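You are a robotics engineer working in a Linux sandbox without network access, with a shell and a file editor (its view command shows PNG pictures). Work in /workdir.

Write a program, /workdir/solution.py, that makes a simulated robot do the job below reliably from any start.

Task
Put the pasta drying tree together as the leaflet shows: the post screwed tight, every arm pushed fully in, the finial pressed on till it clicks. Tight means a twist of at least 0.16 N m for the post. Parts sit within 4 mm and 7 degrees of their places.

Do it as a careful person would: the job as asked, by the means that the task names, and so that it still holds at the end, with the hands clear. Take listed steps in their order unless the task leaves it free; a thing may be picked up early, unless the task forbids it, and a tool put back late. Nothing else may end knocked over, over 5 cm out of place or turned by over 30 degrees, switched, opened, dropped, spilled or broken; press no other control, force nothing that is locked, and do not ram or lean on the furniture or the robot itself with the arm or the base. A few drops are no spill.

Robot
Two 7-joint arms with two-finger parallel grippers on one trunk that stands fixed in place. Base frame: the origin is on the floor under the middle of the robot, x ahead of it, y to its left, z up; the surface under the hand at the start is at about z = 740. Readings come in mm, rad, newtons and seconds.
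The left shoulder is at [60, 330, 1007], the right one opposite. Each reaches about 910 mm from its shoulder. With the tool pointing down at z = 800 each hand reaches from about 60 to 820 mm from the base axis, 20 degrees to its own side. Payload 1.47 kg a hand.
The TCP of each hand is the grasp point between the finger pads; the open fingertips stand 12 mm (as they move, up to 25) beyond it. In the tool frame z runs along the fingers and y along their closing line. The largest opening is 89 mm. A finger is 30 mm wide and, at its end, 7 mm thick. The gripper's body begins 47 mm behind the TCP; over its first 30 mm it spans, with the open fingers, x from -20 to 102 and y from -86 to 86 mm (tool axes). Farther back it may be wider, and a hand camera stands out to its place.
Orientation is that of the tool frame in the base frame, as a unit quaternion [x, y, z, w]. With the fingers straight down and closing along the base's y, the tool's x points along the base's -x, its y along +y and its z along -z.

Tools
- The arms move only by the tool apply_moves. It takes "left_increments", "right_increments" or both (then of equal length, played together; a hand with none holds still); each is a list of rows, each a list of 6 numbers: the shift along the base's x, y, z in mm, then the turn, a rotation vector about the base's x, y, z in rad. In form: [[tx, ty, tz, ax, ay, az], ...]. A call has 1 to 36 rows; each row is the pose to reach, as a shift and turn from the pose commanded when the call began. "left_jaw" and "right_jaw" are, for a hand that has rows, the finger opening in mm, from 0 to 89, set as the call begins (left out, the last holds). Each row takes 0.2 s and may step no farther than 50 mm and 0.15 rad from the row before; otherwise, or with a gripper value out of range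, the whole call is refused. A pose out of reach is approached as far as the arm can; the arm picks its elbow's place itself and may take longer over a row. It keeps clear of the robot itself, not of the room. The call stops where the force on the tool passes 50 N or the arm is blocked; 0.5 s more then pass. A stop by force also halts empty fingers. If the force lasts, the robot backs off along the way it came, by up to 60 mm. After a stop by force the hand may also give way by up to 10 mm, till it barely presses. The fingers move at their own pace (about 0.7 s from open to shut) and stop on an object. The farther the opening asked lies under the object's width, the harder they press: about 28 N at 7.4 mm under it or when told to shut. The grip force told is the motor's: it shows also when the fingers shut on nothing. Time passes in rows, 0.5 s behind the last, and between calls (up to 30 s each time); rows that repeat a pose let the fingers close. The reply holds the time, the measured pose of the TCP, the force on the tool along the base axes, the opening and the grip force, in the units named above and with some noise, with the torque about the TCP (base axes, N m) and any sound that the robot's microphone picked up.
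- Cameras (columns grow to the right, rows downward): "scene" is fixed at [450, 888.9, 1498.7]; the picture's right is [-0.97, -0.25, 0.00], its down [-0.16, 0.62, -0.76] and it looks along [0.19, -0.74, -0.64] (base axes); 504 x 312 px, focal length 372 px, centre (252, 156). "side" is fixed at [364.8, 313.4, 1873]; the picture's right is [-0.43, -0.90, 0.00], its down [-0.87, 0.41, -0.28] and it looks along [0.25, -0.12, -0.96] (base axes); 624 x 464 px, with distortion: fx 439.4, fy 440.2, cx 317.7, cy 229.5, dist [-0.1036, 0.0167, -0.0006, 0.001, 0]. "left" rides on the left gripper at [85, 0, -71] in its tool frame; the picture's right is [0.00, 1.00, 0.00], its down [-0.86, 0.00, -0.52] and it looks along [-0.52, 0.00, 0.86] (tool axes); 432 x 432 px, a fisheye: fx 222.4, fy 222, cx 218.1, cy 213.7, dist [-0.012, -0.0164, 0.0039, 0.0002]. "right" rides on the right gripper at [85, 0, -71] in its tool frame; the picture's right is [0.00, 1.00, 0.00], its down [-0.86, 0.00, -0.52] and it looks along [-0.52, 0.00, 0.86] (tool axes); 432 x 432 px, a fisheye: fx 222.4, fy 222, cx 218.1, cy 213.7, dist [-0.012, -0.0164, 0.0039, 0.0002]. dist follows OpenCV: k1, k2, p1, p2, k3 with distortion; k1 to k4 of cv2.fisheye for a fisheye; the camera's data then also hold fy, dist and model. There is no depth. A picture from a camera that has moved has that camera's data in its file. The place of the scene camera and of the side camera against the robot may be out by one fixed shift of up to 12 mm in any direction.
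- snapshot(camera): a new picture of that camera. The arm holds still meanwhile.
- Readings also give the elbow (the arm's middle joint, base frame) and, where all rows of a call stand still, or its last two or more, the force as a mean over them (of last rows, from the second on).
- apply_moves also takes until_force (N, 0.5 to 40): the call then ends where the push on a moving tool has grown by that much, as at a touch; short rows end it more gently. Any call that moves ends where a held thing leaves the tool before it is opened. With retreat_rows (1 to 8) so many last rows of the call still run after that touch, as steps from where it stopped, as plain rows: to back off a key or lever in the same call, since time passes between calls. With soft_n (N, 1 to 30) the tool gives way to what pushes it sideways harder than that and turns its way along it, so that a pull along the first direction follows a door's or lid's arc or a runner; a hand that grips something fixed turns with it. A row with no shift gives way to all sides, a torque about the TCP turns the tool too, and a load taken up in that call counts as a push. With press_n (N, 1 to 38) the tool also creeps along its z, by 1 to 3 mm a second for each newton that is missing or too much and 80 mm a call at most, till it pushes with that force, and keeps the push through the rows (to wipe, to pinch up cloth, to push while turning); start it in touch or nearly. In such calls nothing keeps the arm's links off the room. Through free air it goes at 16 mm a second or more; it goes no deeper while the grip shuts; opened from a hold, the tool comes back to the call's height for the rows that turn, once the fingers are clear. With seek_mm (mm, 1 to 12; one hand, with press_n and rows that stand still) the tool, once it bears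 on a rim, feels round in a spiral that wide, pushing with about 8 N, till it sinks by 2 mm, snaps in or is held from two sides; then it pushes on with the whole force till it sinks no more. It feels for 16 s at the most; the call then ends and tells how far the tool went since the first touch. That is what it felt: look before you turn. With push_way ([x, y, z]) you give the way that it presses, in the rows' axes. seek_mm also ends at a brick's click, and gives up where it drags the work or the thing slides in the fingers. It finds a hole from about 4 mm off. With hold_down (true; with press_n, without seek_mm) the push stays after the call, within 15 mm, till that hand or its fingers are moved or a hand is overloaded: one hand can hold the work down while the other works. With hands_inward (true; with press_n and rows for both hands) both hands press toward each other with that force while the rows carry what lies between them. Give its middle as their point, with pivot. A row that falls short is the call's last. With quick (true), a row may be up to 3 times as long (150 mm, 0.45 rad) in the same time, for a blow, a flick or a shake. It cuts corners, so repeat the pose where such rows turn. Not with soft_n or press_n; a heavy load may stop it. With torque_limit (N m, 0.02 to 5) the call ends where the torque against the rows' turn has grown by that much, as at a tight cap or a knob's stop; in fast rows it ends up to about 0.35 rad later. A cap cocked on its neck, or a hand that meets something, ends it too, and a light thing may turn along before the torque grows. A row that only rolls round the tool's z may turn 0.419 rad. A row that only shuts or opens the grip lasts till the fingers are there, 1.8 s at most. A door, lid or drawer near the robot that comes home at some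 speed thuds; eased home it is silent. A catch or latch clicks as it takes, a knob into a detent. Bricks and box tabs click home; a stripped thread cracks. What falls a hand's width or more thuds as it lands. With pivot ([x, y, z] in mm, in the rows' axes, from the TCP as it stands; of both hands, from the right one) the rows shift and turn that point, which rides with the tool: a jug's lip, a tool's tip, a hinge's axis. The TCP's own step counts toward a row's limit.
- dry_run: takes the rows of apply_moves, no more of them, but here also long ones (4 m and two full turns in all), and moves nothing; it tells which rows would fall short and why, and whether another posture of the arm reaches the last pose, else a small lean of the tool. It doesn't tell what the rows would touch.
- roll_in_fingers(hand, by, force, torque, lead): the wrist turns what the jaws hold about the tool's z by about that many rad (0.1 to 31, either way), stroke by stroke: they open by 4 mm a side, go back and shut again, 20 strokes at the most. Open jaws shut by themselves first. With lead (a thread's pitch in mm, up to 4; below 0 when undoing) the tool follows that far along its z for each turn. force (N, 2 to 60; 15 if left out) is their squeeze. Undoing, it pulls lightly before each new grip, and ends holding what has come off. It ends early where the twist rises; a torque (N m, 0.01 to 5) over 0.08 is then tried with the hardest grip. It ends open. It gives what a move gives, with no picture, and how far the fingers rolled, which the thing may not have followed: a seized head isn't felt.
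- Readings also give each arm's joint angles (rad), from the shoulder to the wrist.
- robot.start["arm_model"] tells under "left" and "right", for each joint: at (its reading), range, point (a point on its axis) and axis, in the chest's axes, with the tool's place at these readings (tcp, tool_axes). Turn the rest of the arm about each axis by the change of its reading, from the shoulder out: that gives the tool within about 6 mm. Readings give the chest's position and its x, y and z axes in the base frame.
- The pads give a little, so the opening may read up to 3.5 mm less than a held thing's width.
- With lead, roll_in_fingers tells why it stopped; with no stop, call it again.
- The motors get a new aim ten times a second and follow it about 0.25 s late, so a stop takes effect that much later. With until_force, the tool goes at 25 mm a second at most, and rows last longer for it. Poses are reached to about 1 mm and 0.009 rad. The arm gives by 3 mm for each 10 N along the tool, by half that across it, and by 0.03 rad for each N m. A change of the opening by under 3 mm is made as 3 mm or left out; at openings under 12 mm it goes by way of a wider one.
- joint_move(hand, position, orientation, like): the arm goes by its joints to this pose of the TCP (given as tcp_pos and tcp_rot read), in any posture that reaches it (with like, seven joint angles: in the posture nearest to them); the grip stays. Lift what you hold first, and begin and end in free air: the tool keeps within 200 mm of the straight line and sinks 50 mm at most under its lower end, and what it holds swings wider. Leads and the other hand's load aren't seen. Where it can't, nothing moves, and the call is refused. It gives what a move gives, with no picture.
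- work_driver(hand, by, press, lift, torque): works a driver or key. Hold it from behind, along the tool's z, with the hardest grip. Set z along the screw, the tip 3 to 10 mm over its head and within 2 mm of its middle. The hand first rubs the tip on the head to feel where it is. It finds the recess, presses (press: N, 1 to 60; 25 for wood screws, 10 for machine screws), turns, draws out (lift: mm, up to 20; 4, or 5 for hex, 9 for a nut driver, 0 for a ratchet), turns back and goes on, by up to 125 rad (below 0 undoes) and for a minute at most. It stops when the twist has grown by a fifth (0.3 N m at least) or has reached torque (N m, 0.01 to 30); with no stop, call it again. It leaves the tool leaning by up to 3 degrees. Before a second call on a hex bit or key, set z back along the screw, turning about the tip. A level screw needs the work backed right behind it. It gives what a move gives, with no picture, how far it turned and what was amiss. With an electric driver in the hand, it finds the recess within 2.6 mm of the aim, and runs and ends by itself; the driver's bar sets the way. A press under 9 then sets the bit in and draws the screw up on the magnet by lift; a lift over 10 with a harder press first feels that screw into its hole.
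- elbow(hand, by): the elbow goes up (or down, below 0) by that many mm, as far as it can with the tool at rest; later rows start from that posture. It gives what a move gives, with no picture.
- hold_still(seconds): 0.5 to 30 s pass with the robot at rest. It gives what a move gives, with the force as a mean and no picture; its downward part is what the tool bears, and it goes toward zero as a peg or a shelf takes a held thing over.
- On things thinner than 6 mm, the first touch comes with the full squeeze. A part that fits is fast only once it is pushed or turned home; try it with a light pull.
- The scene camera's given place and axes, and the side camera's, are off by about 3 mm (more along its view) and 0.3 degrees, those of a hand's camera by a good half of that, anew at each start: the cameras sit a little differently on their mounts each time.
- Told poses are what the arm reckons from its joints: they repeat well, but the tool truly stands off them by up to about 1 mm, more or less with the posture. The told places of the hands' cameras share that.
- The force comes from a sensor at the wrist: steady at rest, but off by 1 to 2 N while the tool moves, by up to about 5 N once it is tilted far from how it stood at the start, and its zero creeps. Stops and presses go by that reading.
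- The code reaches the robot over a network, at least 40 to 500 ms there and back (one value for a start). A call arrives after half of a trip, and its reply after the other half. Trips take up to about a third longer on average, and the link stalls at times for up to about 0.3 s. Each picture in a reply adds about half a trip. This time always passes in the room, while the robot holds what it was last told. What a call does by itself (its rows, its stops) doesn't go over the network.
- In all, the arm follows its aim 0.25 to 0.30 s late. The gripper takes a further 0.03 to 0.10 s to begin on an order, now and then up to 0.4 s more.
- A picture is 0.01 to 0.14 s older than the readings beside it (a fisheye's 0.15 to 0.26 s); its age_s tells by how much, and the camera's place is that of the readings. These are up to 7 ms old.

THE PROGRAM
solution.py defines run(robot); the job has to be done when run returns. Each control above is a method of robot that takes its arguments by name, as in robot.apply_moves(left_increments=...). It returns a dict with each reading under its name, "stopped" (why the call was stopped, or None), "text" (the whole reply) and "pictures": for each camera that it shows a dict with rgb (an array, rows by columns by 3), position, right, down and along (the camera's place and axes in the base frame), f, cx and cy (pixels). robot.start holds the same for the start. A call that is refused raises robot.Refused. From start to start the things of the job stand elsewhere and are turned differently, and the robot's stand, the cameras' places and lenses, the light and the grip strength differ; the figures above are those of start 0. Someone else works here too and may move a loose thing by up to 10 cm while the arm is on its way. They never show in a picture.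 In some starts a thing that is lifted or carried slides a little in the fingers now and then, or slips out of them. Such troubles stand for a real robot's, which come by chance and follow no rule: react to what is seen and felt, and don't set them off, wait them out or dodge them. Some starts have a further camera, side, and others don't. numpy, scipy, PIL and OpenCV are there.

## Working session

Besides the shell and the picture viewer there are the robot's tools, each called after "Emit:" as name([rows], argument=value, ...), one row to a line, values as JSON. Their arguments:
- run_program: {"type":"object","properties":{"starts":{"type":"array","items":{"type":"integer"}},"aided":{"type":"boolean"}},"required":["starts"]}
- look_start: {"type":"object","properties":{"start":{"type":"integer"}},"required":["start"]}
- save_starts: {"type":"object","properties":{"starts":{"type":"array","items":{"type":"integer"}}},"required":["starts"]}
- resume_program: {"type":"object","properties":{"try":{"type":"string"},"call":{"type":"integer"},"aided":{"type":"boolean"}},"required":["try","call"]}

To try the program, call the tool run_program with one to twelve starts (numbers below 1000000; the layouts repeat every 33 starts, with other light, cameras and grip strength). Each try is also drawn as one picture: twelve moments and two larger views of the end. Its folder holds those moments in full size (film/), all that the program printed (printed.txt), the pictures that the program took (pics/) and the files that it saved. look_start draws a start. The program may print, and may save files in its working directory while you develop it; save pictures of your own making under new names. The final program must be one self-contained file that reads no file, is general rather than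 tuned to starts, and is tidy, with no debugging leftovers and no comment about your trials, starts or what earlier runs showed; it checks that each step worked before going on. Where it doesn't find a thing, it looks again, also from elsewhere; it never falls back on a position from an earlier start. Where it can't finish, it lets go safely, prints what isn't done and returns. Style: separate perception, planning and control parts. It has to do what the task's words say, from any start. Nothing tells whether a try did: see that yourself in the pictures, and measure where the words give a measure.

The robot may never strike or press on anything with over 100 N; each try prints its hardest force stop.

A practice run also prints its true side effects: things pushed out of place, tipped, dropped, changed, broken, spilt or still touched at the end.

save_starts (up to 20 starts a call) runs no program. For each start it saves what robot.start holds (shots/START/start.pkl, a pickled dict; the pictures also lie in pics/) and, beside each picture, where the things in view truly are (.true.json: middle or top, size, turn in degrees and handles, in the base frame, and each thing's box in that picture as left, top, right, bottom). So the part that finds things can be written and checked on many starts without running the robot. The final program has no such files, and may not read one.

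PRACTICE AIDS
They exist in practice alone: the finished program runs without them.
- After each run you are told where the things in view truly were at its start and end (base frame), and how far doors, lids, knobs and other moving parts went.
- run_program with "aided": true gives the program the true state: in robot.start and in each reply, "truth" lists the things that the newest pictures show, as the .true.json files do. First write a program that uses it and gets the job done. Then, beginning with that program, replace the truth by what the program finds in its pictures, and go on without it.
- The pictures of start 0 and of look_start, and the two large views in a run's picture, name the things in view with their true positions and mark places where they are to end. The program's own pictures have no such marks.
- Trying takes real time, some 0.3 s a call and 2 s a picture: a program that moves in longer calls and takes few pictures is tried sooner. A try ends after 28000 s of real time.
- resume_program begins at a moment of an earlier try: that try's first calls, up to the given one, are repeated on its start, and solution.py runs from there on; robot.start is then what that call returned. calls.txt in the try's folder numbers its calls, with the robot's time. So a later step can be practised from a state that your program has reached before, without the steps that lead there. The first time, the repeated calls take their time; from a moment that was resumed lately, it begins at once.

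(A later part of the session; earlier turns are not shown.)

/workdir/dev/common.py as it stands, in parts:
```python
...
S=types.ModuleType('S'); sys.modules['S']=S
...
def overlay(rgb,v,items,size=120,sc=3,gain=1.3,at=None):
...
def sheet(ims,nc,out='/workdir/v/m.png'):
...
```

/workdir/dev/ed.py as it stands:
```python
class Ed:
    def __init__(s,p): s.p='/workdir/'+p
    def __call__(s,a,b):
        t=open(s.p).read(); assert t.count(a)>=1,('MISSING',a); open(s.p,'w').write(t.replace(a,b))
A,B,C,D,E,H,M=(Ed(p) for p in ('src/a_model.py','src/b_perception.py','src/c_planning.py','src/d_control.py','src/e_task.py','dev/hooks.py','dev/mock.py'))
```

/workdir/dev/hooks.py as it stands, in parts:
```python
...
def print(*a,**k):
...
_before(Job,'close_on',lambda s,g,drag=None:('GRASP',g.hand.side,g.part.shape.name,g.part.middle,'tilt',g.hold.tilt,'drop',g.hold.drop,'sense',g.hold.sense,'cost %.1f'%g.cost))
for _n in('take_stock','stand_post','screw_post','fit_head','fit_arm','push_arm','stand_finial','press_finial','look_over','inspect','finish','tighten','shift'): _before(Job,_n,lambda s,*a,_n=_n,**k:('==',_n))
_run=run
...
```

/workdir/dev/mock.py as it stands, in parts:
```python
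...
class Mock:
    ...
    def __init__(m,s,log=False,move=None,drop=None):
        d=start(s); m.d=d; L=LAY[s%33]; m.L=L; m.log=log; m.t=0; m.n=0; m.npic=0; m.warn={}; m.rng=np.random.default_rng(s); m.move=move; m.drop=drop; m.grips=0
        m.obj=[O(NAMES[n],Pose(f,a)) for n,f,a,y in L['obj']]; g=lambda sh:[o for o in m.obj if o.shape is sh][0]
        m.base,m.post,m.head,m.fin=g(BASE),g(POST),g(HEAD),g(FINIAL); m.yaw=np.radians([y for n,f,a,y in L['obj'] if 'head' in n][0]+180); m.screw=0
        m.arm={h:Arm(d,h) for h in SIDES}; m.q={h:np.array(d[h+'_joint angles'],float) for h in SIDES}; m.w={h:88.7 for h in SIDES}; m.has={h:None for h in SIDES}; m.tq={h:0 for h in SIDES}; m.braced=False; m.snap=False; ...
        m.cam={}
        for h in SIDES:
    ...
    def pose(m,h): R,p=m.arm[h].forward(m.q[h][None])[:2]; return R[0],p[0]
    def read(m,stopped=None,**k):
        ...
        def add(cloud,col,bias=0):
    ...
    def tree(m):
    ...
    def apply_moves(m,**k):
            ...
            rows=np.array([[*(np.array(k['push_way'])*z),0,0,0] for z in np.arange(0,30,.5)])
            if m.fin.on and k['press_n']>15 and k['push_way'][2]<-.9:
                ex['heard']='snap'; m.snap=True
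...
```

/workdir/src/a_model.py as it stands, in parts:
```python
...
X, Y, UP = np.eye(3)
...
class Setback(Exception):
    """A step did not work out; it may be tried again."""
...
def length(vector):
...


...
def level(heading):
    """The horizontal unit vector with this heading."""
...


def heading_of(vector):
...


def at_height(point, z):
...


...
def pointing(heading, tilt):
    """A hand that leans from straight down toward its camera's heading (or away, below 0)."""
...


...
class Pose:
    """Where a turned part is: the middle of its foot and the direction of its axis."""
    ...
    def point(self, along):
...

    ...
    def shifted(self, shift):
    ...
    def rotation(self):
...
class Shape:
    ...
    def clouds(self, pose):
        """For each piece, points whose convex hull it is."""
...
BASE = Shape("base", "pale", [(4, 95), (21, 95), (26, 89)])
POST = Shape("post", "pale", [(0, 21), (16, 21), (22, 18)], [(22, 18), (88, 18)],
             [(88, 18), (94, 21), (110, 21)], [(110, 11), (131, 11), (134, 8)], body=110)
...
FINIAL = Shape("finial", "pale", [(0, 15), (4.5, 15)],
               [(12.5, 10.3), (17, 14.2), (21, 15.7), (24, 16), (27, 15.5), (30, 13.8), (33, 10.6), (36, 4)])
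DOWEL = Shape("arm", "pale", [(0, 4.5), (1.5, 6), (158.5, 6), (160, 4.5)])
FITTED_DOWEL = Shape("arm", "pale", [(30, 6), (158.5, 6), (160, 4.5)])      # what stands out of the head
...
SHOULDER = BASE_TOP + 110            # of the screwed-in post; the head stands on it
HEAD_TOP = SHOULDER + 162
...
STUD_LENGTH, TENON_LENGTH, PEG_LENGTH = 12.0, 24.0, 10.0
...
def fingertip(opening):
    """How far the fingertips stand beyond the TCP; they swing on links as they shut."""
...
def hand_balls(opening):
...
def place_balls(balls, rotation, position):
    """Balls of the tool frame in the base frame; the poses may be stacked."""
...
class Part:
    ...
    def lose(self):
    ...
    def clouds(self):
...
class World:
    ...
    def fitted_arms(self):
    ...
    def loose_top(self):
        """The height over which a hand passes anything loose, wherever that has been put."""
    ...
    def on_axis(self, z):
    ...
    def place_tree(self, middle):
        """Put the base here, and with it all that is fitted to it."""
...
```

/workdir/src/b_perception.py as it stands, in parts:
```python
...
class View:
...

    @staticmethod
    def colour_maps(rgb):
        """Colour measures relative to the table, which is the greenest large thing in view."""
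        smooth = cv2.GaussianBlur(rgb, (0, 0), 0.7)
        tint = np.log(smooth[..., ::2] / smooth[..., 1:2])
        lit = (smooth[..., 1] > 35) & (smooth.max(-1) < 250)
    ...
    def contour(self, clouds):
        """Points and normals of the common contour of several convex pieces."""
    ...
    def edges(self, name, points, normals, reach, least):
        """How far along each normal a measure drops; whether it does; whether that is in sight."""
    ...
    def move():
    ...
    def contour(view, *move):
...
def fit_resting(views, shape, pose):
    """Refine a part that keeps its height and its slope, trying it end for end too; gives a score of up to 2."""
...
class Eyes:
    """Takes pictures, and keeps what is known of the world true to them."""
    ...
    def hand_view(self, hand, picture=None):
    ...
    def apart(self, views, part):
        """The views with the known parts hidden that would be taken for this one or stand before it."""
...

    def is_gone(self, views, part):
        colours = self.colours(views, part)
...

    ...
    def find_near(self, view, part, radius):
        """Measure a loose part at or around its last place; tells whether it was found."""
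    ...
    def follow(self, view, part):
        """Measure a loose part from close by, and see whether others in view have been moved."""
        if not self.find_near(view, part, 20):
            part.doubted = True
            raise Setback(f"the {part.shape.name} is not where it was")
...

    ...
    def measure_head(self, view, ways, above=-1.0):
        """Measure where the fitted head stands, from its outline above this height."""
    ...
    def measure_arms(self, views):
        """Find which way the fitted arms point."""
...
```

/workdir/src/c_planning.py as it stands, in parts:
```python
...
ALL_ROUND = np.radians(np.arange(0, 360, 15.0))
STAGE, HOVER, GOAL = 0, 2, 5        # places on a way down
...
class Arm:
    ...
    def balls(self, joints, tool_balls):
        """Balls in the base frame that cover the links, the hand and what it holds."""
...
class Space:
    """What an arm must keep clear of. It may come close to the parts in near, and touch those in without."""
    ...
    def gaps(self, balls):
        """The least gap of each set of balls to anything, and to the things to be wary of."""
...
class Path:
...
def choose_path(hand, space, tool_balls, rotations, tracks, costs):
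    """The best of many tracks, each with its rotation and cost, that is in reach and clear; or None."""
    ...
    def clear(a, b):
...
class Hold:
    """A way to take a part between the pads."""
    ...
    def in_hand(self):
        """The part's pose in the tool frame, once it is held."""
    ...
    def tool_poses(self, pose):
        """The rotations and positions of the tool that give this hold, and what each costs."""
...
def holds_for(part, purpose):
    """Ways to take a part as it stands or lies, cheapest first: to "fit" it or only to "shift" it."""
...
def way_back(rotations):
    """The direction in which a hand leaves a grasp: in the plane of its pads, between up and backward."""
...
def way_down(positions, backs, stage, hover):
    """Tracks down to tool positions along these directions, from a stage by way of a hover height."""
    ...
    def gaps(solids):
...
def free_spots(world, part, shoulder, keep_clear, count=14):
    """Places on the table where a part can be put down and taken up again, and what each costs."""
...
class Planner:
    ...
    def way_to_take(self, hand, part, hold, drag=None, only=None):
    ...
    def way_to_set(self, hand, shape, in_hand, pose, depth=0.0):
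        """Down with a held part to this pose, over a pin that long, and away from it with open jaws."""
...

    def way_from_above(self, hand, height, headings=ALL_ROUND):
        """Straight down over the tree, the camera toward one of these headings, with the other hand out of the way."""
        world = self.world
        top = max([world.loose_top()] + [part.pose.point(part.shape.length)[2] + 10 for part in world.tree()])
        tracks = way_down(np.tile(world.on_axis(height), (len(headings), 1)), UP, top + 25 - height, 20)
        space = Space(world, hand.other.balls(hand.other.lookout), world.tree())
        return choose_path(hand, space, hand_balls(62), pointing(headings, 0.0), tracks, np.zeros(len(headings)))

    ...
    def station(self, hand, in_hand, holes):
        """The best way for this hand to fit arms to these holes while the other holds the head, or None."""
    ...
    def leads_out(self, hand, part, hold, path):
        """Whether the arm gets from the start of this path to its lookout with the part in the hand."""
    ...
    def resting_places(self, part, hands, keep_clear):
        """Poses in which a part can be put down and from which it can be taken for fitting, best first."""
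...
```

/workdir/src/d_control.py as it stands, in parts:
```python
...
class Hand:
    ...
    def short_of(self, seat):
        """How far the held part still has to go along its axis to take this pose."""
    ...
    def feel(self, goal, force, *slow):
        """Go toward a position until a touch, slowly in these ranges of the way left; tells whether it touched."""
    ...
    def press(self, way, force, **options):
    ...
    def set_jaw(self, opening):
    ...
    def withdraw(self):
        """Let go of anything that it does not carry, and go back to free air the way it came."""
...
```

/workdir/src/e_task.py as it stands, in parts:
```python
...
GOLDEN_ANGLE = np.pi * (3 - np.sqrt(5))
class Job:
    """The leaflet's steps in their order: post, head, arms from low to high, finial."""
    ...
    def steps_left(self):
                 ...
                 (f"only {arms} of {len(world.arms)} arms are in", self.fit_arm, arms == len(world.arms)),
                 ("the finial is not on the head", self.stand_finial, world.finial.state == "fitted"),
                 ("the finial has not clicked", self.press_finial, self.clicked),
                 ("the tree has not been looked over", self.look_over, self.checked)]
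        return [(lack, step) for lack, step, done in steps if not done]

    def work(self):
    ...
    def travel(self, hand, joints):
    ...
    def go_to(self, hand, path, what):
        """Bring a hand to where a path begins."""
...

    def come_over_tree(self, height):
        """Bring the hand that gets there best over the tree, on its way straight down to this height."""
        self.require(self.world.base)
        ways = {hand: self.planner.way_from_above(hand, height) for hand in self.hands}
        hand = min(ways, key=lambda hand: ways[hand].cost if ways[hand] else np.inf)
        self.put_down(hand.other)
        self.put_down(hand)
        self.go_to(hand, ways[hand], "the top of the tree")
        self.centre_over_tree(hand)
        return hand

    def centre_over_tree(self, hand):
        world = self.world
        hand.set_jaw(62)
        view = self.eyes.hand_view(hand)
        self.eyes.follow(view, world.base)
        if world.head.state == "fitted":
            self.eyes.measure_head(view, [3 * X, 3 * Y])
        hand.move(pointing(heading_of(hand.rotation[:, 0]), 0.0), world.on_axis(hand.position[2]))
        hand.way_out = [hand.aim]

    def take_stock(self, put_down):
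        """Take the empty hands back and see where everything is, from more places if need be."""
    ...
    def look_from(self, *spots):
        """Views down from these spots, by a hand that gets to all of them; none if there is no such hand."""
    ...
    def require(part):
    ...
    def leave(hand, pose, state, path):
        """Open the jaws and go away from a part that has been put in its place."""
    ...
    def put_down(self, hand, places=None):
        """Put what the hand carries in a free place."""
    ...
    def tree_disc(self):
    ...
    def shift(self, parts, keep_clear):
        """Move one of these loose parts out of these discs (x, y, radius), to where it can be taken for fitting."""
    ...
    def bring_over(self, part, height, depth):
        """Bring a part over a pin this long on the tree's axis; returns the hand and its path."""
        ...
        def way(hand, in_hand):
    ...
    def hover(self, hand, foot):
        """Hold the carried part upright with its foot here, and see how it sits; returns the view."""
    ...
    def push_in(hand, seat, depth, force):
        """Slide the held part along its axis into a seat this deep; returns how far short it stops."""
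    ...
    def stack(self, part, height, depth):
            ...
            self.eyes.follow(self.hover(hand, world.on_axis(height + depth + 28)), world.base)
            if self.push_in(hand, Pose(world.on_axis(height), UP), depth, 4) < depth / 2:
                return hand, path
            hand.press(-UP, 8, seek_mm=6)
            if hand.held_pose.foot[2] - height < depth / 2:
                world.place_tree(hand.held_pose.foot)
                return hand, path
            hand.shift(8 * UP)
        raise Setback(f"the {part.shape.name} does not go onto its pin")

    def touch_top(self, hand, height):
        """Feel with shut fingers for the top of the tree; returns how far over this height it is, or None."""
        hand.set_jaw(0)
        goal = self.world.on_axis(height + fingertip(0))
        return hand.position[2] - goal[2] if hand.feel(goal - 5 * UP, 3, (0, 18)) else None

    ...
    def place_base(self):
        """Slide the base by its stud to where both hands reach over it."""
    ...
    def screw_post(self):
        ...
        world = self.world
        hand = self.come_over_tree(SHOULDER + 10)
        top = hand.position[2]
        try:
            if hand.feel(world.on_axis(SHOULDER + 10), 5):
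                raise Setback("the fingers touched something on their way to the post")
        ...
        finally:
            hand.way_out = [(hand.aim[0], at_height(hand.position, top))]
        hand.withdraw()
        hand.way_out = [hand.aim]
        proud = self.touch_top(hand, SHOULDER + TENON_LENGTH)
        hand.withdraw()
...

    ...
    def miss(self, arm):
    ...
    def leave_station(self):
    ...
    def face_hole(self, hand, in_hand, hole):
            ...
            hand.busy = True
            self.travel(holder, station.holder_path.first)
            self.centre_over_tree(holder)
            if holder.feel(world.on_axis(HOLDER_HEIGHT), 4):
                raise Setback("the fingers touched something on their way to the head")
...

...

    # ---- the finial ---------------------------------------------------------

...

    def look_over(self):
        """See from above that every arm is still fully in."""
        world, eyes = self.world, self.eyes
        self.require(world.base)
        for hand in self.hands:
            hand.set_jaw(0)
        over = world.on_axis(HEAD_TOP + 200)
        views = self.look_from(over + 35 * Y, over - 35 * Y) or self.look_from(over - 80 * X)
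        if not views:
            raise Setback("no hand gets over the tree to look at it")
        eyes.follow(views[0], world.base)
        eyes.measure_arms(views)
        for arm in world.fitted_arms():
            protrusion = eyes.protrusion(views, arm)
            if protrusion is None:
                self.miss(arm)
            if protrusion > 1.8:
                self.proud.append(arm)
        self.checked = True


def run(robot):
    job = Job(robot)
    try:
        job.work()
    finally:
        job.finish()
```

View /workdir/v/m.png

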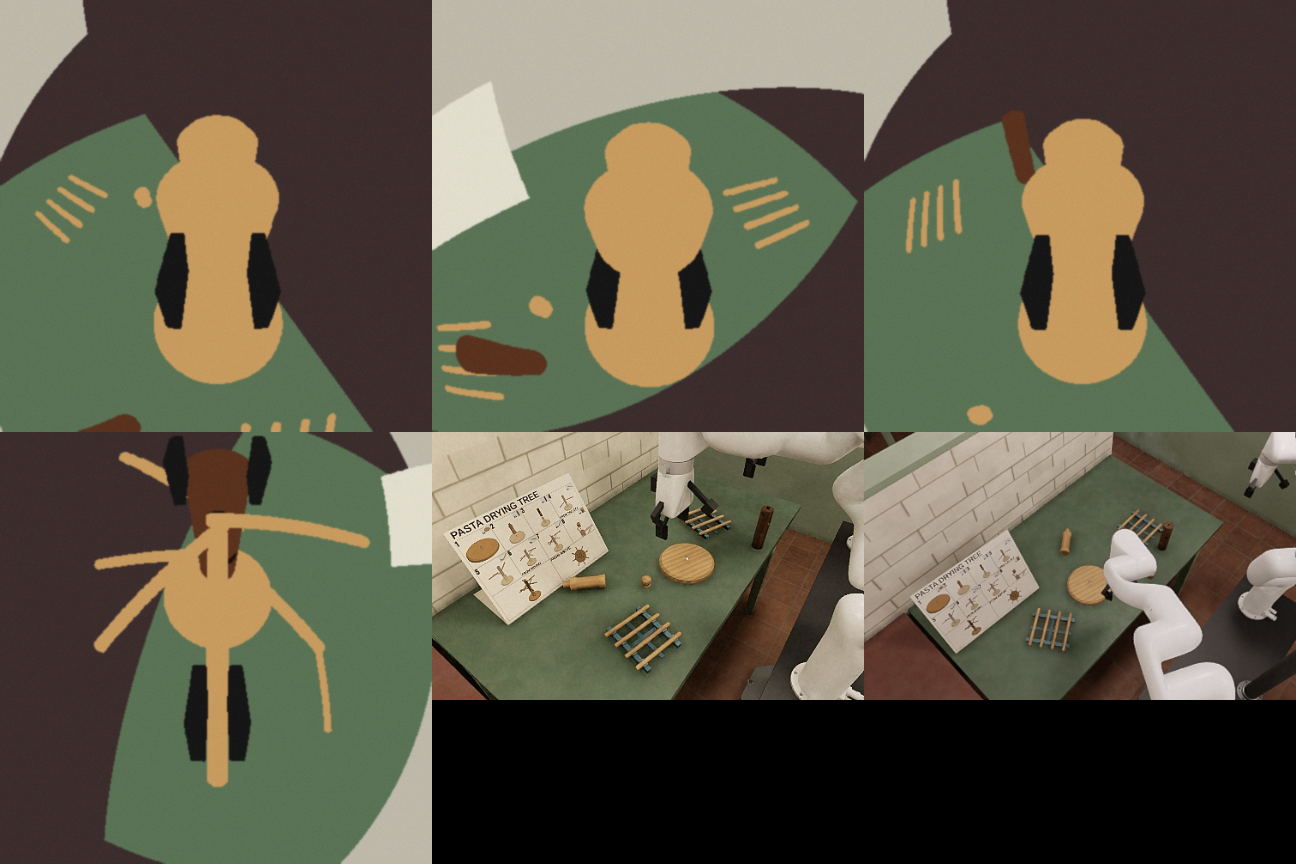

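```bash
cd /workdir/dev && export OMP_NUM_THREADS=1 && python3 - <<'EOF'
from ed import *
M("for cl in o.shape.clouds(o.pose): add(","for cl in (FITTED_DOWEL if o.shape is DOWEL and o.on else o.shape).clouds(o.pose): add(")
EOF
cat > /tmp/t.py <<'EOF'
import sys; sys.path.insert(0,'/workdir/dev')
from mock import *
ims=[]
f=S.Eyes.find_near
def g(s,view,part,r):
    ok=f(s,view,part,r)
    if not ok:
        v=s.apart([view],part); sc,sh,q=fit_resting(v,part.shape,part.pose); print(sc,sh,q.foot-part.pose.foot)
        ims.append(overlay(m.lastpic['rgb']*(.5+.5*v[0].clear[...,None]),v[0],[(BASE,part.pose,(255,0,255))],220,2)); raise SystemExit
    return ok
S.Eyes.find_near=g
for s in (1,11):
    m=Mock(s)
    try: S.Job(m).work()
    except SystemExit: pass
sheet(ims,2)
EOF
python3 /tmp/t.py
```

```text
0.0 0.0 [0.85 1.48 0.  ]
0.0 0.0 [-1.49  0.99  0.  ]
```

View /workdir/v/m.png

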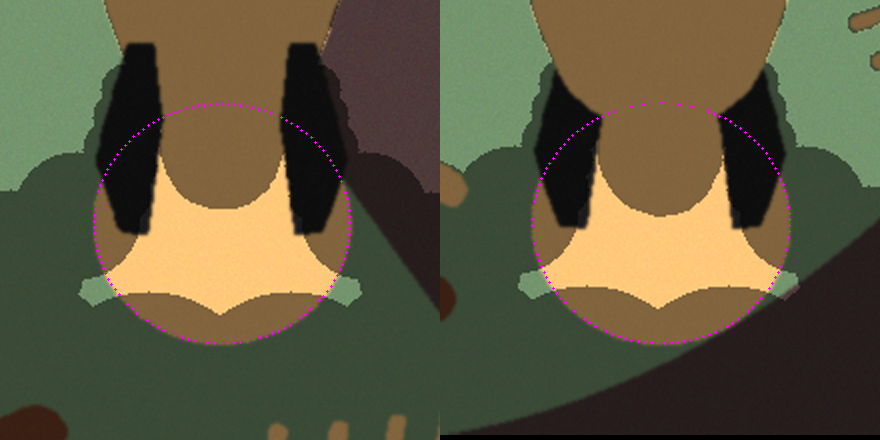

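```bash
cd /workdir/dev && export OMP_NUM_THREADS=1 && python3 - <<'EOF'
from ed import *
B('''        if not self.find_near(view, part, 20):
            part.doubted = True''','''        if self.shows(view, part) and not self.find_near(view, part, 20):
            part.doubted = True''')
B('''    def is_gone(self, views, part):''','''    def shows(self, view, part):
        """Whether enough of a part's outline is in sight to measure it."""
        view = self.apart([view], part)[0]
        return view.edges(part.shape.colour + " edge", *view.contour(part.clouds()), 7, 0)[2].mean() > 0.15

    def is_gone(self, views, part):''')
C('''    def way_from_above(self, hand, height, headings=ALL_ROUND):
        """Straight down over the tree, the camera toward one of these headings, with the other hand out of the way."""
''','''    def way_from_above(self, hand, height, headings=ALL_ROUND, tilt=0.0):
        """Straight down over the tree, the camera toward one of these headings, with the other hand out of the way."""
''')
C('''        tracks = way_down(np.tile(world.on_axis(height), (len(headings), 1)), UP, top + 25 - height, 20)
        space = Space(world, hand.other.balls(hand.other.lookout), world.tree())
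        return choose_path(hand, space, hand_balls(62), pointing(headings, 0.0), tracks, np.zeros(len(headings)))''',
'''        rotations = pointing(headings, tilt)
        spots = world.on_axis(height) - (fingertip(0) + FINIAL.radius) * (rotations[:, :, 2] + UP)
        space = Space(world, hand.other.balls(hand.other.lookout), world.tree())
        return choose_path(hand, space, hand_balls(62), rotations, way_down(spots, UP, top + 25 - height, 20),
                           np.zeros(len(headings)))''')
E('''    def come_over_tree(self, height):
        """Bring the hand that gets there best over the tree, on its way straight down to this height."""
        self.require(self.world.base)
        ways = {hand: self.planner.way_from_above(hand, height) for hand in self.hands}
        hand = min(ways, key=lambda hand: ways[hand].cost if ways[hand] else np.inf)
        self.put_down(hand.other)
        self.put_down(hand)
        self.go_to(hand, ways[hand], "the top of the tree")
        self.centre_over_tree(hand)
        return hand

    def centre_over_tree(self, hand):
        world = self.world
        hand.set_jaw(62)
        view = self.eyes.hand_view(hand)
        self.eyes.follow(view, world.base)
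        if world.head.state == "fitted":
            self.eyes.measure_head(view, [3 * X, 3 * Y])
        hand.move(pointing(heading_of(hand.rotation[:, 0]), 0.0), world.on_axis(hand.position[2]))
        hand.way_out = [hand.aim]
''','''    def way_over_tree(self, height, tilts=(0.0,)):
        """The hand that comes down best on the tree to this height, and its path."""
        self.require(self.world.base)
        for hand in self.hands:
            self.put_down(hand)
        ways = [(path.cost + 4 * tilt, hand, path) for hand in self.hands for tilt in tilts
                if (path := self.planner.way_from_above(hand, height, tilt=tilt))]
        if not ways:
            raise Setback("no hand gets over the tree")
        return min(ways, key=lambda way: way[0])[1:]

    def come_over_tree(self, hand, path):
        """Go to where a path down on the tree begins and centre there; returns where it then ends."""
        world, planned = self.world, self.world.base.pose.foot
        self.travel(hand, path.first)
        hand.set_jaw(62)
        view = self.eyes.hand_view(hand)
        self.eyes.follow(view, world.base)
        if world.head.state == "fitted":
            self.eyes.measure_head(view, [3 * X, 3 * Y])
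        positions = path.positions + world.base.pose.foot - planned
        hand.move(path.rotation, positions[STAGE])
        hand.way_out = [hand.aim]
        return positions[GOAL]
''')
E('''    def touch_top(self, hand, height):
        """Feel with shut fingers for the top of the tree; returns how far over this height it is, or None."""
        hand.set_jaw(0)
        goal = self.world.on_axis(height + fingertip(0))
        return hand''','''    @staticmethod
    def touch_top(hand, goal):
        """Feel down with shut fingers; returns how far over the goal they touch, or None."""
        hand.set_jaw(0)
        return hand''')
E('''        hand = self.come_over_tree(SHOULDER + 10)
        top = hand.position[2]
        try:
            if hand.feel(world.on_axis(SHOULDER + 10), 5):''','''        hand, path = self.way_over_tree(SHOULDER + 10)
        goal = self.come_over_tree(hand, path)
        try:
            if hand.feel(goal, 5):''')
E('''            hand.way_out = [(hand.aim[0], at_height(hand.position, top))]
        hand.withdraw()''','''            hand.way_out = [(hand.aim[0], at_height(hand.position, path.positions[STAGE, 2]))]
        hand.withdraw()''')
E('self.touch_top(hand, SHOULDER + TENON_LENGTH)','self.touch_top(hand, world.on_axis(SHOULDER + TENON_LENGTH + fingertip(0)))')
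E('''            self.travel(holder, station.holder_path.first)
            self.centre_over_tree(holder)
            if holder''','''            self.come_over_tree(holder, station.holder_path)
            if holder''')
E('''                 ("the finial is not on the head", self.stand_finial, world.finial.state == "fitted"),
                 ("the finial has not clicked", self.press_finial, self.clicked),
                 ("the tree has not been looked over", self.look_over, self.checked)]''','''                 ("the arms have not been looked over", self.look_over, self.checked),
                 ("the finial is not on the head", self.fit_finial, world.finial.state == "fitted"),
                 ("the finial has not clicked", self.press_finial, self.clicked)]''')
t=open(E.p).read(); a=t.index('    # ---- the finial -----'); b=t.index('def run(robot):')
t=t[:a]+'''    def look_over(self):
        """See from above that every arm is still fully in."""
        world, eyes = self.world, self.eyes
        self.require(world.base)
        self.leave_station()
        for hand in self.hands:
            self.put_down(hand)
            hand.set_jaw(0)
        over = world.on_axis(HEAD_TOP + 200)
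        views = self.look_from(over + 35 * Y, over - 35 * Y) or self.look_from(over - 80 * X)
        if not views:
            raise Setback("no hand gets over the tree to look at it")
        eyes.follow(views[0], world.base)
        eyes.measure_arms(views)
        for arm in world.fitted_arms():
            protrusion = eyes.protrusion(views, arm)
            if protrusion is None:
                self.miss(arm)
            if protrusion > 1.8:
                self.proud.append(arm)
        self.checked = True

    # ---- the finial ---------------------------------------------------------

    def fit_finial(self):
        self.leave_station()
        for hand in self.hands:
            hand.clicked = False
        hand, path = self.bring_over(self.world.finial, HEAD_TOP, PEG_LENGTH)
        self.find_peg(hand)
        self.press_till_click(hand, (10, 14, 18))
        self.leave(hand, Pose(self.world.on_axis(HEAD_TOP), UP), "fitted", path)

    def find_peg(self, hand):
        """Set the finial on its peg. The fit is close, so it is tried at spots ever farther from the measured one."""
        world = self.world
        for spacing in (0.4, 0.5, 0.7):
            beside = world.on_axis(HEAD_TOP + PEG_LENGTH + 20) - 45 * level(heading_of(hand.rotation[:, 0]))
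            self.eyes.measure_head(self.hover(hand, beside), [3 * X, 3 * Y], above=140)
            for index in range(20):
                spot = world.on_axis(HEAD_TOP) + spacing * np.sqrt(index) * level(GOLDEN_ANGLE * index)
                short = self.push_in(hand, Pose(spot, UP), PEG_LENGTH, 4)
                if short < -5:
                    raise Setback("the peg is not felt under the finial")
                if short < PEG_LENGTH - 4:
                    return world.place_tree(spot)
            hand.shift(8 * UP)
        raise Setback("the finial does not go onto its peg")

    def press_till_click(self, hand, forces):
        for force in forces:
            if not hand.clicked:
                hand.press(-UP, force)
        if hand.clicked:
            print("The finial has clicked.")
            self.clicked, self.checked = True, False

    def press_finial(self):
        """Press on the ball with shut fingers, harder than the grip could."""
        finial = self.world.finial
        hand, path = self.way_over_tree(HEAD_TOP + FINIAL.length + fingertip(0), (0.0, 0.15, 0.3))
        proud = self.touch_top(hand, self.come_over_tree(hand, path))
        if proud is None:
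            finial.lose()
        elif proud > PEG_LENGTH - 2:
            finial.state, finial.pose = "loose", finial.pose.shifted(proud * UP)
        if finial.state != "fitted":
            raise Setback("the finial is not on its peg")
        self.press_till_click(hand, (18, 25, 32, 38))
        hand.withdraw()
        if not self.clicked:
            raise Setback("the finial does not click")


'''+t[b:]
open(E.p,'w').write(t)
E('''            if self.push_in(hand, Pose(world.on_axis(height), UP), depth, 4) < depth / 2:
                return hand, path
            hand.press(-UP, 8, seek_mm=6)
            if hand.held_pose.foot[2] - height < depth / 2:
                world.place_tree(hand.held_pose.foot)
                return hand, path
''','''            seat = Pose(world.on_axis(height), UP)
            if self.push_in(hand, seat, depth, 4) > depth / 2:
                hand.press(-UP, 8, seek_mm=6)
            if hand.short_of(seat) < -4.5:
                raise Setback(f"the {part.shape.name} has gone down beside its pin")
            if hand.short_of(seat) < depth / 2:
                world.place_tree(hand.held_pose.foot)
                return hand, path
''')
H("'stand_finial'","'fit_finial'")
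M("            if m.fin.on and k['press_n']>15 and k['push_way'][2]<-.9:","            if (m.fin.on or m.has[h] is m.fin) and k['press_n']>m.snapn and k['push_way'][2]<-.9:")
M("m.snap=False;","m.snap=False; m.snapn=12 if s%3 else 20;")
EOF
cat > /tmp/t.py <<'EOF'
import sys; sys.path.insert(0,'/workdir/dev')
from mock import *
for s in (16,29):
    m=Mock(s); job=S.Job(m); job.take_stock(False); job.place_base(); w=job.world; part=w.post; print(s,part.pose,w.leaflet,w.wall)
    for hand in job.hands:
        for hold in holds_for(part,'shift')+holds_for(part,'fit'):
            R,P,c=hold.tool_poses(part.pose); tr=way_down(P,way_back(R),w.loose_top()-761+hold.drop,50)
            reach=length(tr-247*R[:,None,:,2]-hand.arm.shoulder).max(1); sp=job.planner.space(hand,[part]); g,b=sp.gaps(place_balls(hand_balls(hold.opening),R[:,None],tr))
            ok=(reach<715)
            if ok.any():
                p=job.planner.way_to_take(hand,part,hold)
                print(hand.side,hold.tilt,hold.drop,hold.sense,hold.skew,'reach',reach.round(),'gap',g.min(1).round(),'wary',b.min(1).round(),bool(p),p and bool(job.planner.leads_out(hand,part,hold,p)))
EOF
python3 /tmp/t.py | cut -c1-220 | awk 'NR<90'
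```

```text
16 Pose(foot=array([713.95, 372.19, 761.  ]), axis=array([0.73, 0.69, 0.  ])) (array([826., 450., 740.]), np.float64(-0.017453292519943295)) 1050.0
left 0 15 1 0 reach [724. 690. 760. 659. 798. 642. 839.] gap [ 9.  4.  4. -0. -0. -5. -5.] wary [25. 29. 17. 31.  8. 34. -1.] True True
left 0 15 -1 0 reach [724. 690. 760. 659. 798. 642. 839.] gap [ 9.  4.  4. -0. -0. -5. -5.] wary [27. 29. 26. 31. 19. 34. 12.] True True
left 25 15 1 0 reach [614. 592. 650. 571. 692. 553. 735.] gap [ 9.  5.  5.  0.  0. -4. -4.] wary [32. 35. 30. 38. 28. 41. 27.] True True
left 0 15 1 -0.3 reach [724. 706. 745. 691. 770. 681. 798.] gap [11. 10.  6.  3. -0. -3. -7.] wary [11. 16.  6. 20. -0. 22. -7.] True True
left 0 15 1 0.3 reach [724. 677. 772. 643. 820. 617. 871.] gap [ 16.  10.   8.   3.  -1.  -3. -10.] wary [ 18.  21.   8.  25.  -1.  29. -10.] True True
left 0 15 -1 -0.3 reach [724. 706. 745. 691. 770. 681. 798.] gap [16. 10. 10.  3.  3. -3. -3.] wary [31. 34. 29. 37. 27. 41. 23.] True True
left 0 15 -1 0.3 reach [724. 677. 772. 643. 820. 617. 871.] gap [ 16.  10.   8.   3.  -1.  -3. -10.] wary [ 18.  21.   8.  25.  -1.  29. -10.] True True
left 0 10 1 0 reach [724. 690. 760. 658. 798. 641. 839.] gap [12.  9.  9.  4.  4.  0. -0.] wary [27. 31. 19. 34.  9. 37. -0.] True True
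left 0 10 -1 0 reach [724. 690. 760. 658. 798. 641. 839.] gap [12.  9.  9.  4.  4.  0.  0.] wary [29. 31. 28. 34. 20. 37. 13.] True True
left 45 15 1 0 reach [567. 548. 587. 531. 613. 516. 655.] gap [ 9.  4.  4. -0. -0. -5. -5.] wary [33. 37. 31. 40. 28. 43. 26.] True True
left 60 15 1 0 reach [551. 538. 566. 525. 581. 514. 600.] gap [ 0.  0.  0. -1. -1. -6. -6.] wary [27. 25. 29. 23. 28. 21. 25.] True True
left 25 15 1 -0.3 reach [596. 584. 610. 573. 637. 565. 667.] gap [16.  9.  9.  3.  3. -3. -3.] wary [38. 42. 35. 45. 32. 49. 30.] True True
left 25 15 1 0.3 reach [645. 611. 696. 583. 747. 557. 799.] gap [16.  9.  9.  3.  3. -3. -3.] wary [24. 28. 20. 33. 10. 38.  2.] True True
left 25 15 -1 0.3 reach [814. 775. 855. 737. 899. 702. 944.] gap [  7.   9.  -3.   3. -12.  -3. -21.] wary [  7.  18.  -3.  24. -12.  29. -21.] False None
left 25 10 1 0 reach [615. 592. 651. 571. 693. 553. 736.] gap [12. 10. 10.  5.  5.  1.  1.] wary [33. 37. 31. 40. 29. 43. 27.] True True
left 0 15 1 0.55 reach [724. 669. 778. 634. 833. 603. 888.] gap [  8.   8.   2.   3.  -8.  -3. -17.] wary [ 13.  20.   2.  24.  -8.  28. -17.] True True
left 0 15 -1 0.55 reach [724. 669. 778. 634. 833. 603. 888.] gap [  8.   8.   2.   3.  -8.  -3. -17.] wary [ 13.  20.   2.  24.  -8.  28. -17.] True True
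left 0 10 1 -0.3 reach [724. 706. 745. 691. 770. 681. 797.] gap [14. 15.  8.  8.  2.  2. -5.] wary [14. 18.  8. 22.  2. 25. -5.] True True
left 0 10 1 0.3 reach [724. 677. 772. 642. 820. 616. 870.] gap [17. 15. 10.  8.  0.  2. -9.] wary [20. 24. 10. 28.  0. 33. -9.] True True
left 0 10 -1 -0.3 reach [724. 706. 745. 691. 770. 681. 797.] gap [17. 15. 15.  8.  8.  2.  2.] wary [33. 37. 30. 40. 28. 44. 24.] True True
left 0 10 -1 0.3 reach [724. 677. 772. 642. 820. 616. 870.] gap [17. 15. 10.  8.  0.  2. -9.] wary [20. 24. 10. 28.  0. 33. -9.] True True
left 45 15 1 -0.3 reach [535. 524. 547. 515. 560. 508. 574.] gap [14.  7.  7.  1.  1. -5. -5.] wary [40. 44. 37. 48. 33. 52. 31.] True True
left 45 15 1 0.3 reach [613. 589. 647. 566. 695. 545. 744.] gap [14.  7.  7.  1.  1. -5. -5.] wary [25. 28. 22. 32. 14. 36.  6.] True True
left 45 10 1 0 reach [567. 547. 587. 530. 614. 514. 656.] gap [12.  9.  9.  4.  4.  0.  0.] wary [36. 39. 32. 43. 30. 46. 27.] True True
left 25 15 1 -0.55 reach [589. 586. 593. 585. 600. 587. 611.] gap [ 7.  8.  7.  3.  3. -3. -3.] wary [47. 50. 44. 54. 42. 57. 40.] True True
left 25 15 1 0.55 reach [680. 634. 735. 602. 790. 573. 845.] gap [  7.   7.   8.   3.  -2.  -3. -11.] wary [ 19.  25.   8.  29.  -2.  34. -11.] True True
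left 25 15 -1 0.55 reach [786. 738. 834. 691. 884. 665. 935.] gap [  7.   8.  -4.   3. -14.  -3. -22.] wary [  7.  19.  -4.  24. -14.  28. -22.] True True
left 60 15 1 -0.3 reach [511. 503. 520. 496. 530. 491. 540.] gap [-1.  1. -2. -1. -4. -7. -7.] wary [31. 34. 27. 38. 22. 42. 18.] True True
left 60 15 1 0.3 reach [607. 590. 625. 574. 662. 560. 706.] gap [-1. -2.  1. -4. -1. -7. -7.] wary [22. 25. 20. 28. 14. 20.  8.] True True
left 60 10 1 0 reach [548. 534. 564. 521. 579. 509. 600.] gap [ 6.  6.  6.  3.  3. -1. -1.] wary [30. 28. 32. 26. 31. 23. 28.] True True
left 25 10 1 -0.3 reach [597. 584. 611. 574. 639. 566. 669.] gap [17. 14. 14.  8.  8.  2.  2.] wary [39. 43. 36. 47. 32. 51. 30.] True True
left 25 10 1 0.3 reach [646. 611. 697. 583. 748. 556. 799.] gap [17. 14. 14.  8.  8.  2.  1.] wary [26. 30. 21. 36. 11. 41.  1.] True True
left 25 10 -1 0.3 reach [813. 773. 854. 735. 897. 700. 942.] gap [ 10.  14.  -1.   8. -11.   2. -20.] wary [ 10.  21.  -1.  28. -11.  33. -20.] True True
left 0 10 1 0.55 reach [724. 669. 778. 632. 833. 601. 888.] gap [  8.   8.   4.   8.  -7.   2. -16.] wary [ 15.  23.   4.  27.  -7.  32. -16.] True True
left 0 10 -1 0.55 reach [724. 669. 778. 632. 833. 601. 888.] gap [  8.   8.   4.   8.  -7.   2. -16.] wary [ 15.  23.   4.  27.  -7.  32. -16.] True True
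left 45 15 1 -0.55 reach [522. 519. 526. 519. 532. 520. 539.] gap [ 6.  7.  4.  1.  1. -5. -5.] wary [49. 53. 46. 56. 43. 59. 41.] True True
left 45 15 1 0.55 reach [660. 631. 710. 606. 761. 583. 812.] gap [ 6.  4.  7.  1. -1. -5. -8.] wary [17. 23.  8. 27. -1. 31. -8.] True True
left 45 10 1 -0.3 reach [534. 523. 547. 514. 560. 507. 575.] gap [17. 12. 12.  6.  6. -0. -0.] wary [42. 47. 39. 51. 35. 55. 32.] True True
left 45 10 1 0.3 reach [612. 588. 647. 565. 695. 543. 744.] gap [17. 12. 12.  6.  6. -0. -0.] wary [28. 31. 23. 35. 15. 40.  7.] True True
left 60 15 1 -0.55 reach [494. 492. 497. 492. 502. 493. 507.] gap [ 2.  4. -0. -1. -3. -7. -7.] wary [47. 53. 40. 56. 31. 59. 23.] True True
left 60 15 1 0.55 reach [660. 642. 699. 625. 743. 609. 789.] gap [ 2. -0.  4. -3. -2. -7. -8.] wary [13. 20.  5. 24. -2. 28. -8.] True True
left 25 10 1 -0.55 reach [590. 587. 594. 586. 601. 588. 613.] gap [8. 9. 8. 8. 8. 2. 2.] wary [48. 52. 45. 55. 42. 58. 40.] True True
left 25 10 1 0.55 reach [680. 633. 735. 601. 790. 571. 845.] gap [  8.   8.   9.   8.  -1.   2. -11.] wary [ 21.  28.   9.  32.  -1.  37. -11.] True True
left 25 10 -1 0.55 reach [784. 737. 833. 690. 882. 663. 933.] gap [  8.   9.  -2.   8. -12.   2. -22.] wary [ 10.  22.  -2.  27. -12.  32. -22.] True True
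left 60 10 1 -0.3 reach [507. 499. 517. 492. 527. 486. 538.] gap [ 5.  7.  3.  4.  2. -3. -3.] wary [33. 37. 29. 41. 25. 45. 21.] True True
left 60 10 1 0.3 reach [606. 588. 624. 571. 662. 556. 706.] gap [ 5.  3.  7.  2.  4. -3. -3.] wary [25. 29. 23. 30. 16. 22. 10.] True True
left 45 10 1 -0.55 reach [521. 519. 525. 518. 531. 519. 539.] gap [ 8. 10.  7.  6.  5. -0. -0.] wary [51. 55. 48. 58. 45. 60. 42.] True True
left 45 10 1 0.55 reach [660. 630. 710. 604. 761. 580. 812.] gap [ 8.  7.  9.  5. -0. -0. -8.] wary [19. 26.  9. 30. -0. 35. -8.] True True
left 60 10 1 -0.55 reach [490. 488. 494. 488. 498. 489. 504.] gap [ 3.  5.  2.  4.  1. -3. -3.] wary [47. 54. 41. 60. 33. 60. 24.] True True
left 60 10 1 0.55 reach [659. 640. 699. 622. 743. 606. 788.] gap [ 3.  2.  5.  1. -1. -3. -7.] wary [16. 24.  7. 28. -1. 31. -7.] True True
29 Pose(foot=array([814.91,  21.97, 761.  ]), axis=array([ 0.61, -0.79,  0.  ])) (array([784., 420., 740.]), np.float64(-0.06981317007977318)) 1104.0
left 45 15 1 0 reach [711. 727. 697. 743. 684. 760. 672.] gap [ 9.  4.  4. -0. -0. -6. -5.] wary [60. 60. 60. 28. 60. -6. 60.] False None
left 60 15 1 0 reach [688. 699. 677. 711. 668. 723. 659.] gap [  0.   0.   0.  -1.  -1. -10.  -6.] wary [ 60.  49.  60.  20.  60. -10.  60.] True True
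left 45 15 1 -0.3 reach [750. 771. 729. 805. 709. 850. 690.] gap [ 14.   7.   7.  -3.   1. -24.  -5.] wary [ 60.  29.  60.  -3.  60. -24.  60.] False None
left 45 15 1 0.3 reach [689. 696. 684. 704. 679. 713. 677.] gap [14.  7.  7.  1.  1. -5. -5.] wary [60. 60. 60. 45. 60. 13. 60.] True True
left 45 10 1 0 reach [711. 727. 696. 743. 683. 761. 671.] gap [12.  9.  9.  4.  4. -7.  0.] wary [60. 60. 60. 29. 60. -7. 60.] True True
left 60 15 1 -0.3 reach [735. 751. 720. 767. 706. 799. 692.] gap [ -1.   1.  -2. -20.  -4. -50.  -7.] wary [ 33.   9.  48. -20.  60. -50.  60.] False None
left 60 15 1 0.3 reach [660. 665. 656. 671. 653. 677. 651.] gap [-1. -2.  1. -4. -1. -7. -7.] wary [60. 60. 60. 50. 60. 30. 60.] False None
left 60 10 1 0 reach [685. 697. 674. 709. 664. 722. 655.] gap [  6.   6.   6.   3.   3. -10.  -1.] wary [ 60.  49.  60.  20.  60. -10.  60.] True True
left 45 15 1 0.55 reach [685. 684. 688. 684. 692. 685. 697.] gap [ 6.  4.  7.  1.  1. -5. -5.] wary [60. 60. 60. 60. 60. 51. 60.] True True
left 45 10 1 -0.3 reach [749. 771. 728. 806. 707. 851. 688.] gap [ 17.  12.  12.  -1.   6. -22.  -0.] wary [ 60.  30.  60.  -1.  60. -22.  60.] False None
left 45 10 1 0.3 reach [689. 696. 683. 704. 679. 713. 676.] gap [17. 12. 12.  6.  6. -0. -0.] wary [60. 60. 60. 45. 60. 13. 60.] True True
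left 60 15 1 0.55 reach [655. 654. 657. 654. 660. 655. 664.] gap [ 2. -0.  4. -3. -1. -7. -7.] wary [60. 60. 60. 60. 60. 57. 60.] True True
left 60 10 1 -0.3 reach [733. 749. 717. 766. 702. 799. 688.] gap [  5.   7.   3. -20.   2. -50.  -3.] wary [ 33.  10.  48. -20.  60. -50.  60.] False None
left 60 10 1 0.3 reach [656. 662. 652. 668. 649. 675. 647.] gap [ 5.  3.  7.  2.  4. -3. -3.] wary [60. 60. 60. 50. 60. 29. 60.] True True
left 45 10 1 0.55 reach [685. 684. 688. 684. 692. 685. 697.] gap [ 8.  7. 10.  5.  6. -0. -0.] wary [60. 60. 60. 60. 60. 51. 60.] True True
left 60 10 1 0.55 reach [651. 650. 654. 650. 657. 652. 660.] gap [ 3.  2.  5.  1.  4. -3. -3.] wary [60. 60. 60. 60. 60. 57. 60.] True True
right 25 15 1 0.3 reach [792. 844. 762. 895. 733. 947. 707.] gap [16.  9.  9.  3.  3. -3. -3.] wary [60. 60. 60. 52. 60. 19. 60.] False None
right 45 15 1 0.3 reach [764. 794. 740. 842. 717. 891. 695.] gap [14.  7.  7.  1.  1. -5. -5.] wary [60. 60. 60. 45. 60. 13. 60.] False None
right 25 15 1 0.55 reach [768. 805. 744. 849. 722. 894. 701.] gap [ 7.  7.  8.  3.  3. -3. -3.] wary [60. 60. 60. 60. 60. 32. 60.] False None
right 60 15 1 0.3 reach [756. 774. 739. 808. 723. 852. 708.] gap [-1. -2.  1. -4. -1. -7. -7.] wary [60. 60. 60. 50. 60. 30. 60.] False None
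right 25 10 1 0.3 reach [793. 844. 762. 896. 733. 948. 706.] gap [17. 14. 14.  8.  8.  2.  2.] wary [60. 60. 60. 53. 60. 20. 60.] True True
right 45 15 1 0.55 reach [725. 745. 705. 774. 686. 817. 668.] gap [ 6.  4.  7.  1.  1. -5. -5.] wary [60. 60. 60. 60. 60. 51. 60.] True True
right 45 10 1 0.3 reach [763. 795. 739. 843. 715. 891. 693.] gap [17. 12. 12.  6.  6. -0. -0.] wary [60. 60. 60. 45. 60. 13. 60.] False None
right 60 15 1 0.55 reach [709. 724. 694. 739. 680. 763. 668.] gap [ 2. -0.  4. -3. -1. -7. -7.] wary [60. 60. 60. 60. 60. 57. 60.] True True
right 25 10 1 0.55 reach [769. 806. 745. 850. 721. 895. 700.] gap [8. 8. 9. 8. 8. 2. 2.] wary [60. 60. 60. 60. 60. 31. 60.] True True
right 60 10 1 0.3 reach [755. 773. 737. 808. 720. 851. 704.] gap [ 5.  3.  7.  2.  4. -3. -3.] wary [60. 60. 60. 50. 60. 29. 60.] False None
right 45 10 1 0.55 reach [724. 746. 704. 775. 684. 818. 667.] gap [ 8.  7. 10.  5.  6. -0. -0.] wary [60. 60. 60. 60. 60. 51. 60.] True True
right 60 10 1 0.55 reach [706. 722. 691. 738. 677. 763. 664.] gap [ 3.  2.  5.  1.  4. -3. -3.] wary [60. 60. 60. 60. 60. 57. 60.] True True
```

```bash
cd /workdir/dev && export OMP_NUM_THREADS=1 && cat > /tmp/t.py <<'EOF'
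import sys; sys.path.insert(0,'/workdir/dev')
from mock import *
for s in (16,29):
    m=Mock(s); job=S.Job(m); job.take_stock(False); job.place_base(); w=job.world; part=w.post
    for hand in job.hands: print(hand.side,*free_spots(w,part,hand.arm.shoulder,job.tree_disc()))
    t=time.time(); P=list(job.planner.resting_places(part,job.hands,job.tree_disc())); print(len(P),time.time()-t)
    for k,p in enumerate(P[:14]):
        print(k,p.point(67)[:2],np.degrees(heading_of(p.axis)).round(),[[int(bool(job.planner.way_to_set(h,POST,Hold(55,36,62,t,10,se).in_hand(),p))) for t,se in ((0,1),(0,-1),(25,1),(45,1),(60,1))] for h in job.hands])
EOF
python3 /tmp/t.py | cut -c1-220 | tr -s ' \n' | awk 'NR<90'
```

```text
left [[700. 400.]
 [700. 440.]
 [660. 400.]
 [700. 360.]
 [700. 220.]
 [720. 320.]
 [720. 180.]
 [720. 280.]
 [740. 120.]
 [760. 80.]
 [700. 140.]
 [720. 80.]
 [780. 40.]
 [780. 120.]] [2.02 2.08 2.35 2.54 2.73 2.98 3.06 3.11 3.21 3.43 3.64 3.81 4. 4.01]
right [[ 520. -320.]
 [ 580. -340.]
 [ 620. -360.]
 [ 540. -360.]
 [ 480. -300.]
 [ 580. -380.]
 [ 500. -360.]
 [ 540. -400.]
 [ 600. -420.]
 [ 500. -400.]
 [ 560. -440.]
 [ 520. -440.]
 [ 480. -440.]
 [ 640. -400.]] [1.55 1.56 1.59 1.62 1.63 1.64 1.64 1.7 1.71 1.72 1.76 1.78 1.9 2.02]
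131 5.580187559127808
0 [ 520. -320.] -179.0 [[0, 0, 0, 0, 0], [1, 1, 1, 1, 0]]
1 [ 580. -340.] 179.0 [[0, 0, 0, 0, 0], [1, 1, 1, 0, 0]]
2 [ 620. -360.] 177.0 [[0, 0, 0, 0, 0], [1, 1, 0, 0, 0]]
3 [ 540. -360.] 176.0 [[0, 0, 0, 0, 0], [1, 1, 1, 0, 0]]
4 [ 480. -300.] -176.0 [[0, 0, 0, 0, 0], [1, 1, 1, 1, 0]]
5 [ 580. -380.] 175.0 [[0, 0, 0, 0, 0], [1, 1, 1, 0, 0]]
6 [ 500. -360.] 176.0 [[0, 0, 0, 0, 0], [1, 1, 1, 1, 0]]
7 [ 540. -400.] 172.0 [[0, 0, 0, 0, 0], [1, 1, 1, 0, 0]]
8 [ 600. -420.] 171.0 [[0, 0, 0, 0, 0], [1, 1, 1, 0, 0]]
9 [ 500. -400.] 171.0 [[0, 0, 0, 0, 0], [1, 1, 1, 1, 0]]
10 [ 560. -440.] 168.0 [[0, 0, 0, 0, 0], [1, 1, 1, 0, 0]]
11 [ 520. -320.] 141.0 [[0, 0, 0, 0, 0], [1, 1, 1, 1, 1]]
12 [ 520. -320.] -139.0 [[0, 0, 0, 0, 0], [1, 1, 1, 1, 1]]
13 [ 580. -340.] 139.0 [[0, 0, 0, 0, 0], [1, 1, 1, 1, 0]]
left [[ 780. -120.]
 [ 780. -80.]
 [ 780. -40.]
 [ 780. 80.]
 [ 780. 0.]
 [ 780. 40.]
 [ 740. -120.]
 [ 780. -160.]
 [ 740. -80.]
 [ 700. -140.]
 [ 740. -160.]] [3.26 3.56 3.9 4.02 4.1 4.15 4.18 4.41 4.74 4.84 4.84]
right [[ 780. -120.]
 [ 720. -140.]
 [ 780. -80.]
 [ 740. -100.]
 [ 780. -40.]
 [ 780. 80.]
 [ 760. -160.]
 [ 780. 0.]
 [ 780. 40.]] [3.11 3.26 3.56 3.84 3.9 4.02 4.09 4.1 4.15]
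86 4.258442163467407
0 [ 780. -120.] -164.0 [[0, 0, 0, 0, 0], [0, 0, 0, 0, 0]]
1 [ 720. -140.] -164.0 [[0, 0, 0, 0, 0], [0, 0, 0, 0, 0]]
2 [ 780. -120.] 148.0 [[0, 0, 0, 0, 0], [0, 0, 0, 0, 0]]
3 [ 780. -120.] 156.0 [[0, 0, 0, 0, 0], [0, 0, 0, 0, 0]]
4 [ 780. -120.] -124.0 [[0, 0, 0, 0, 0], [0, 0, 0, 0, 0]]
5 [ 720. -140.] 156.0 [[0, 0, 0, 0, 0], [1, 1, 0, 0, 0]]
6 [ 720. -140.] -124.0 [[0, 0, 0, 0, 0], [1, 1, 0, 0, 0]]
7 [ 780. -120.] 108.0 [[0, 0, 0, 0, 0], [1, 1, 0, 0, 0]]
8 [ 780. -120.] -172.0 [[0, 0, 0, 0, 0], [0, 0, 0, 0, 0]]
9 [ 780. -120.] 122.0 [[0, 0, 0, 0, 0], [1, 1, 0, 0, 0]]
10 [ 780. -120.] -89.0 [[0, 0, 0, 0, 0], [1, 1, 0, 0, 0]]
11 [780. -80.] 150.0 [[0, 0, 0, 0, 0], [0, 0, 0, 0, 0]]
12 [780. -80.] -161.0 [[0, 0, 0, 0, 0], [0, 0, 0, 0, 0]]
13 [ 720. -140.] 122.0 [[0, 0, 0, 0, 0], [1, 1, 1, 0, 0]]
```

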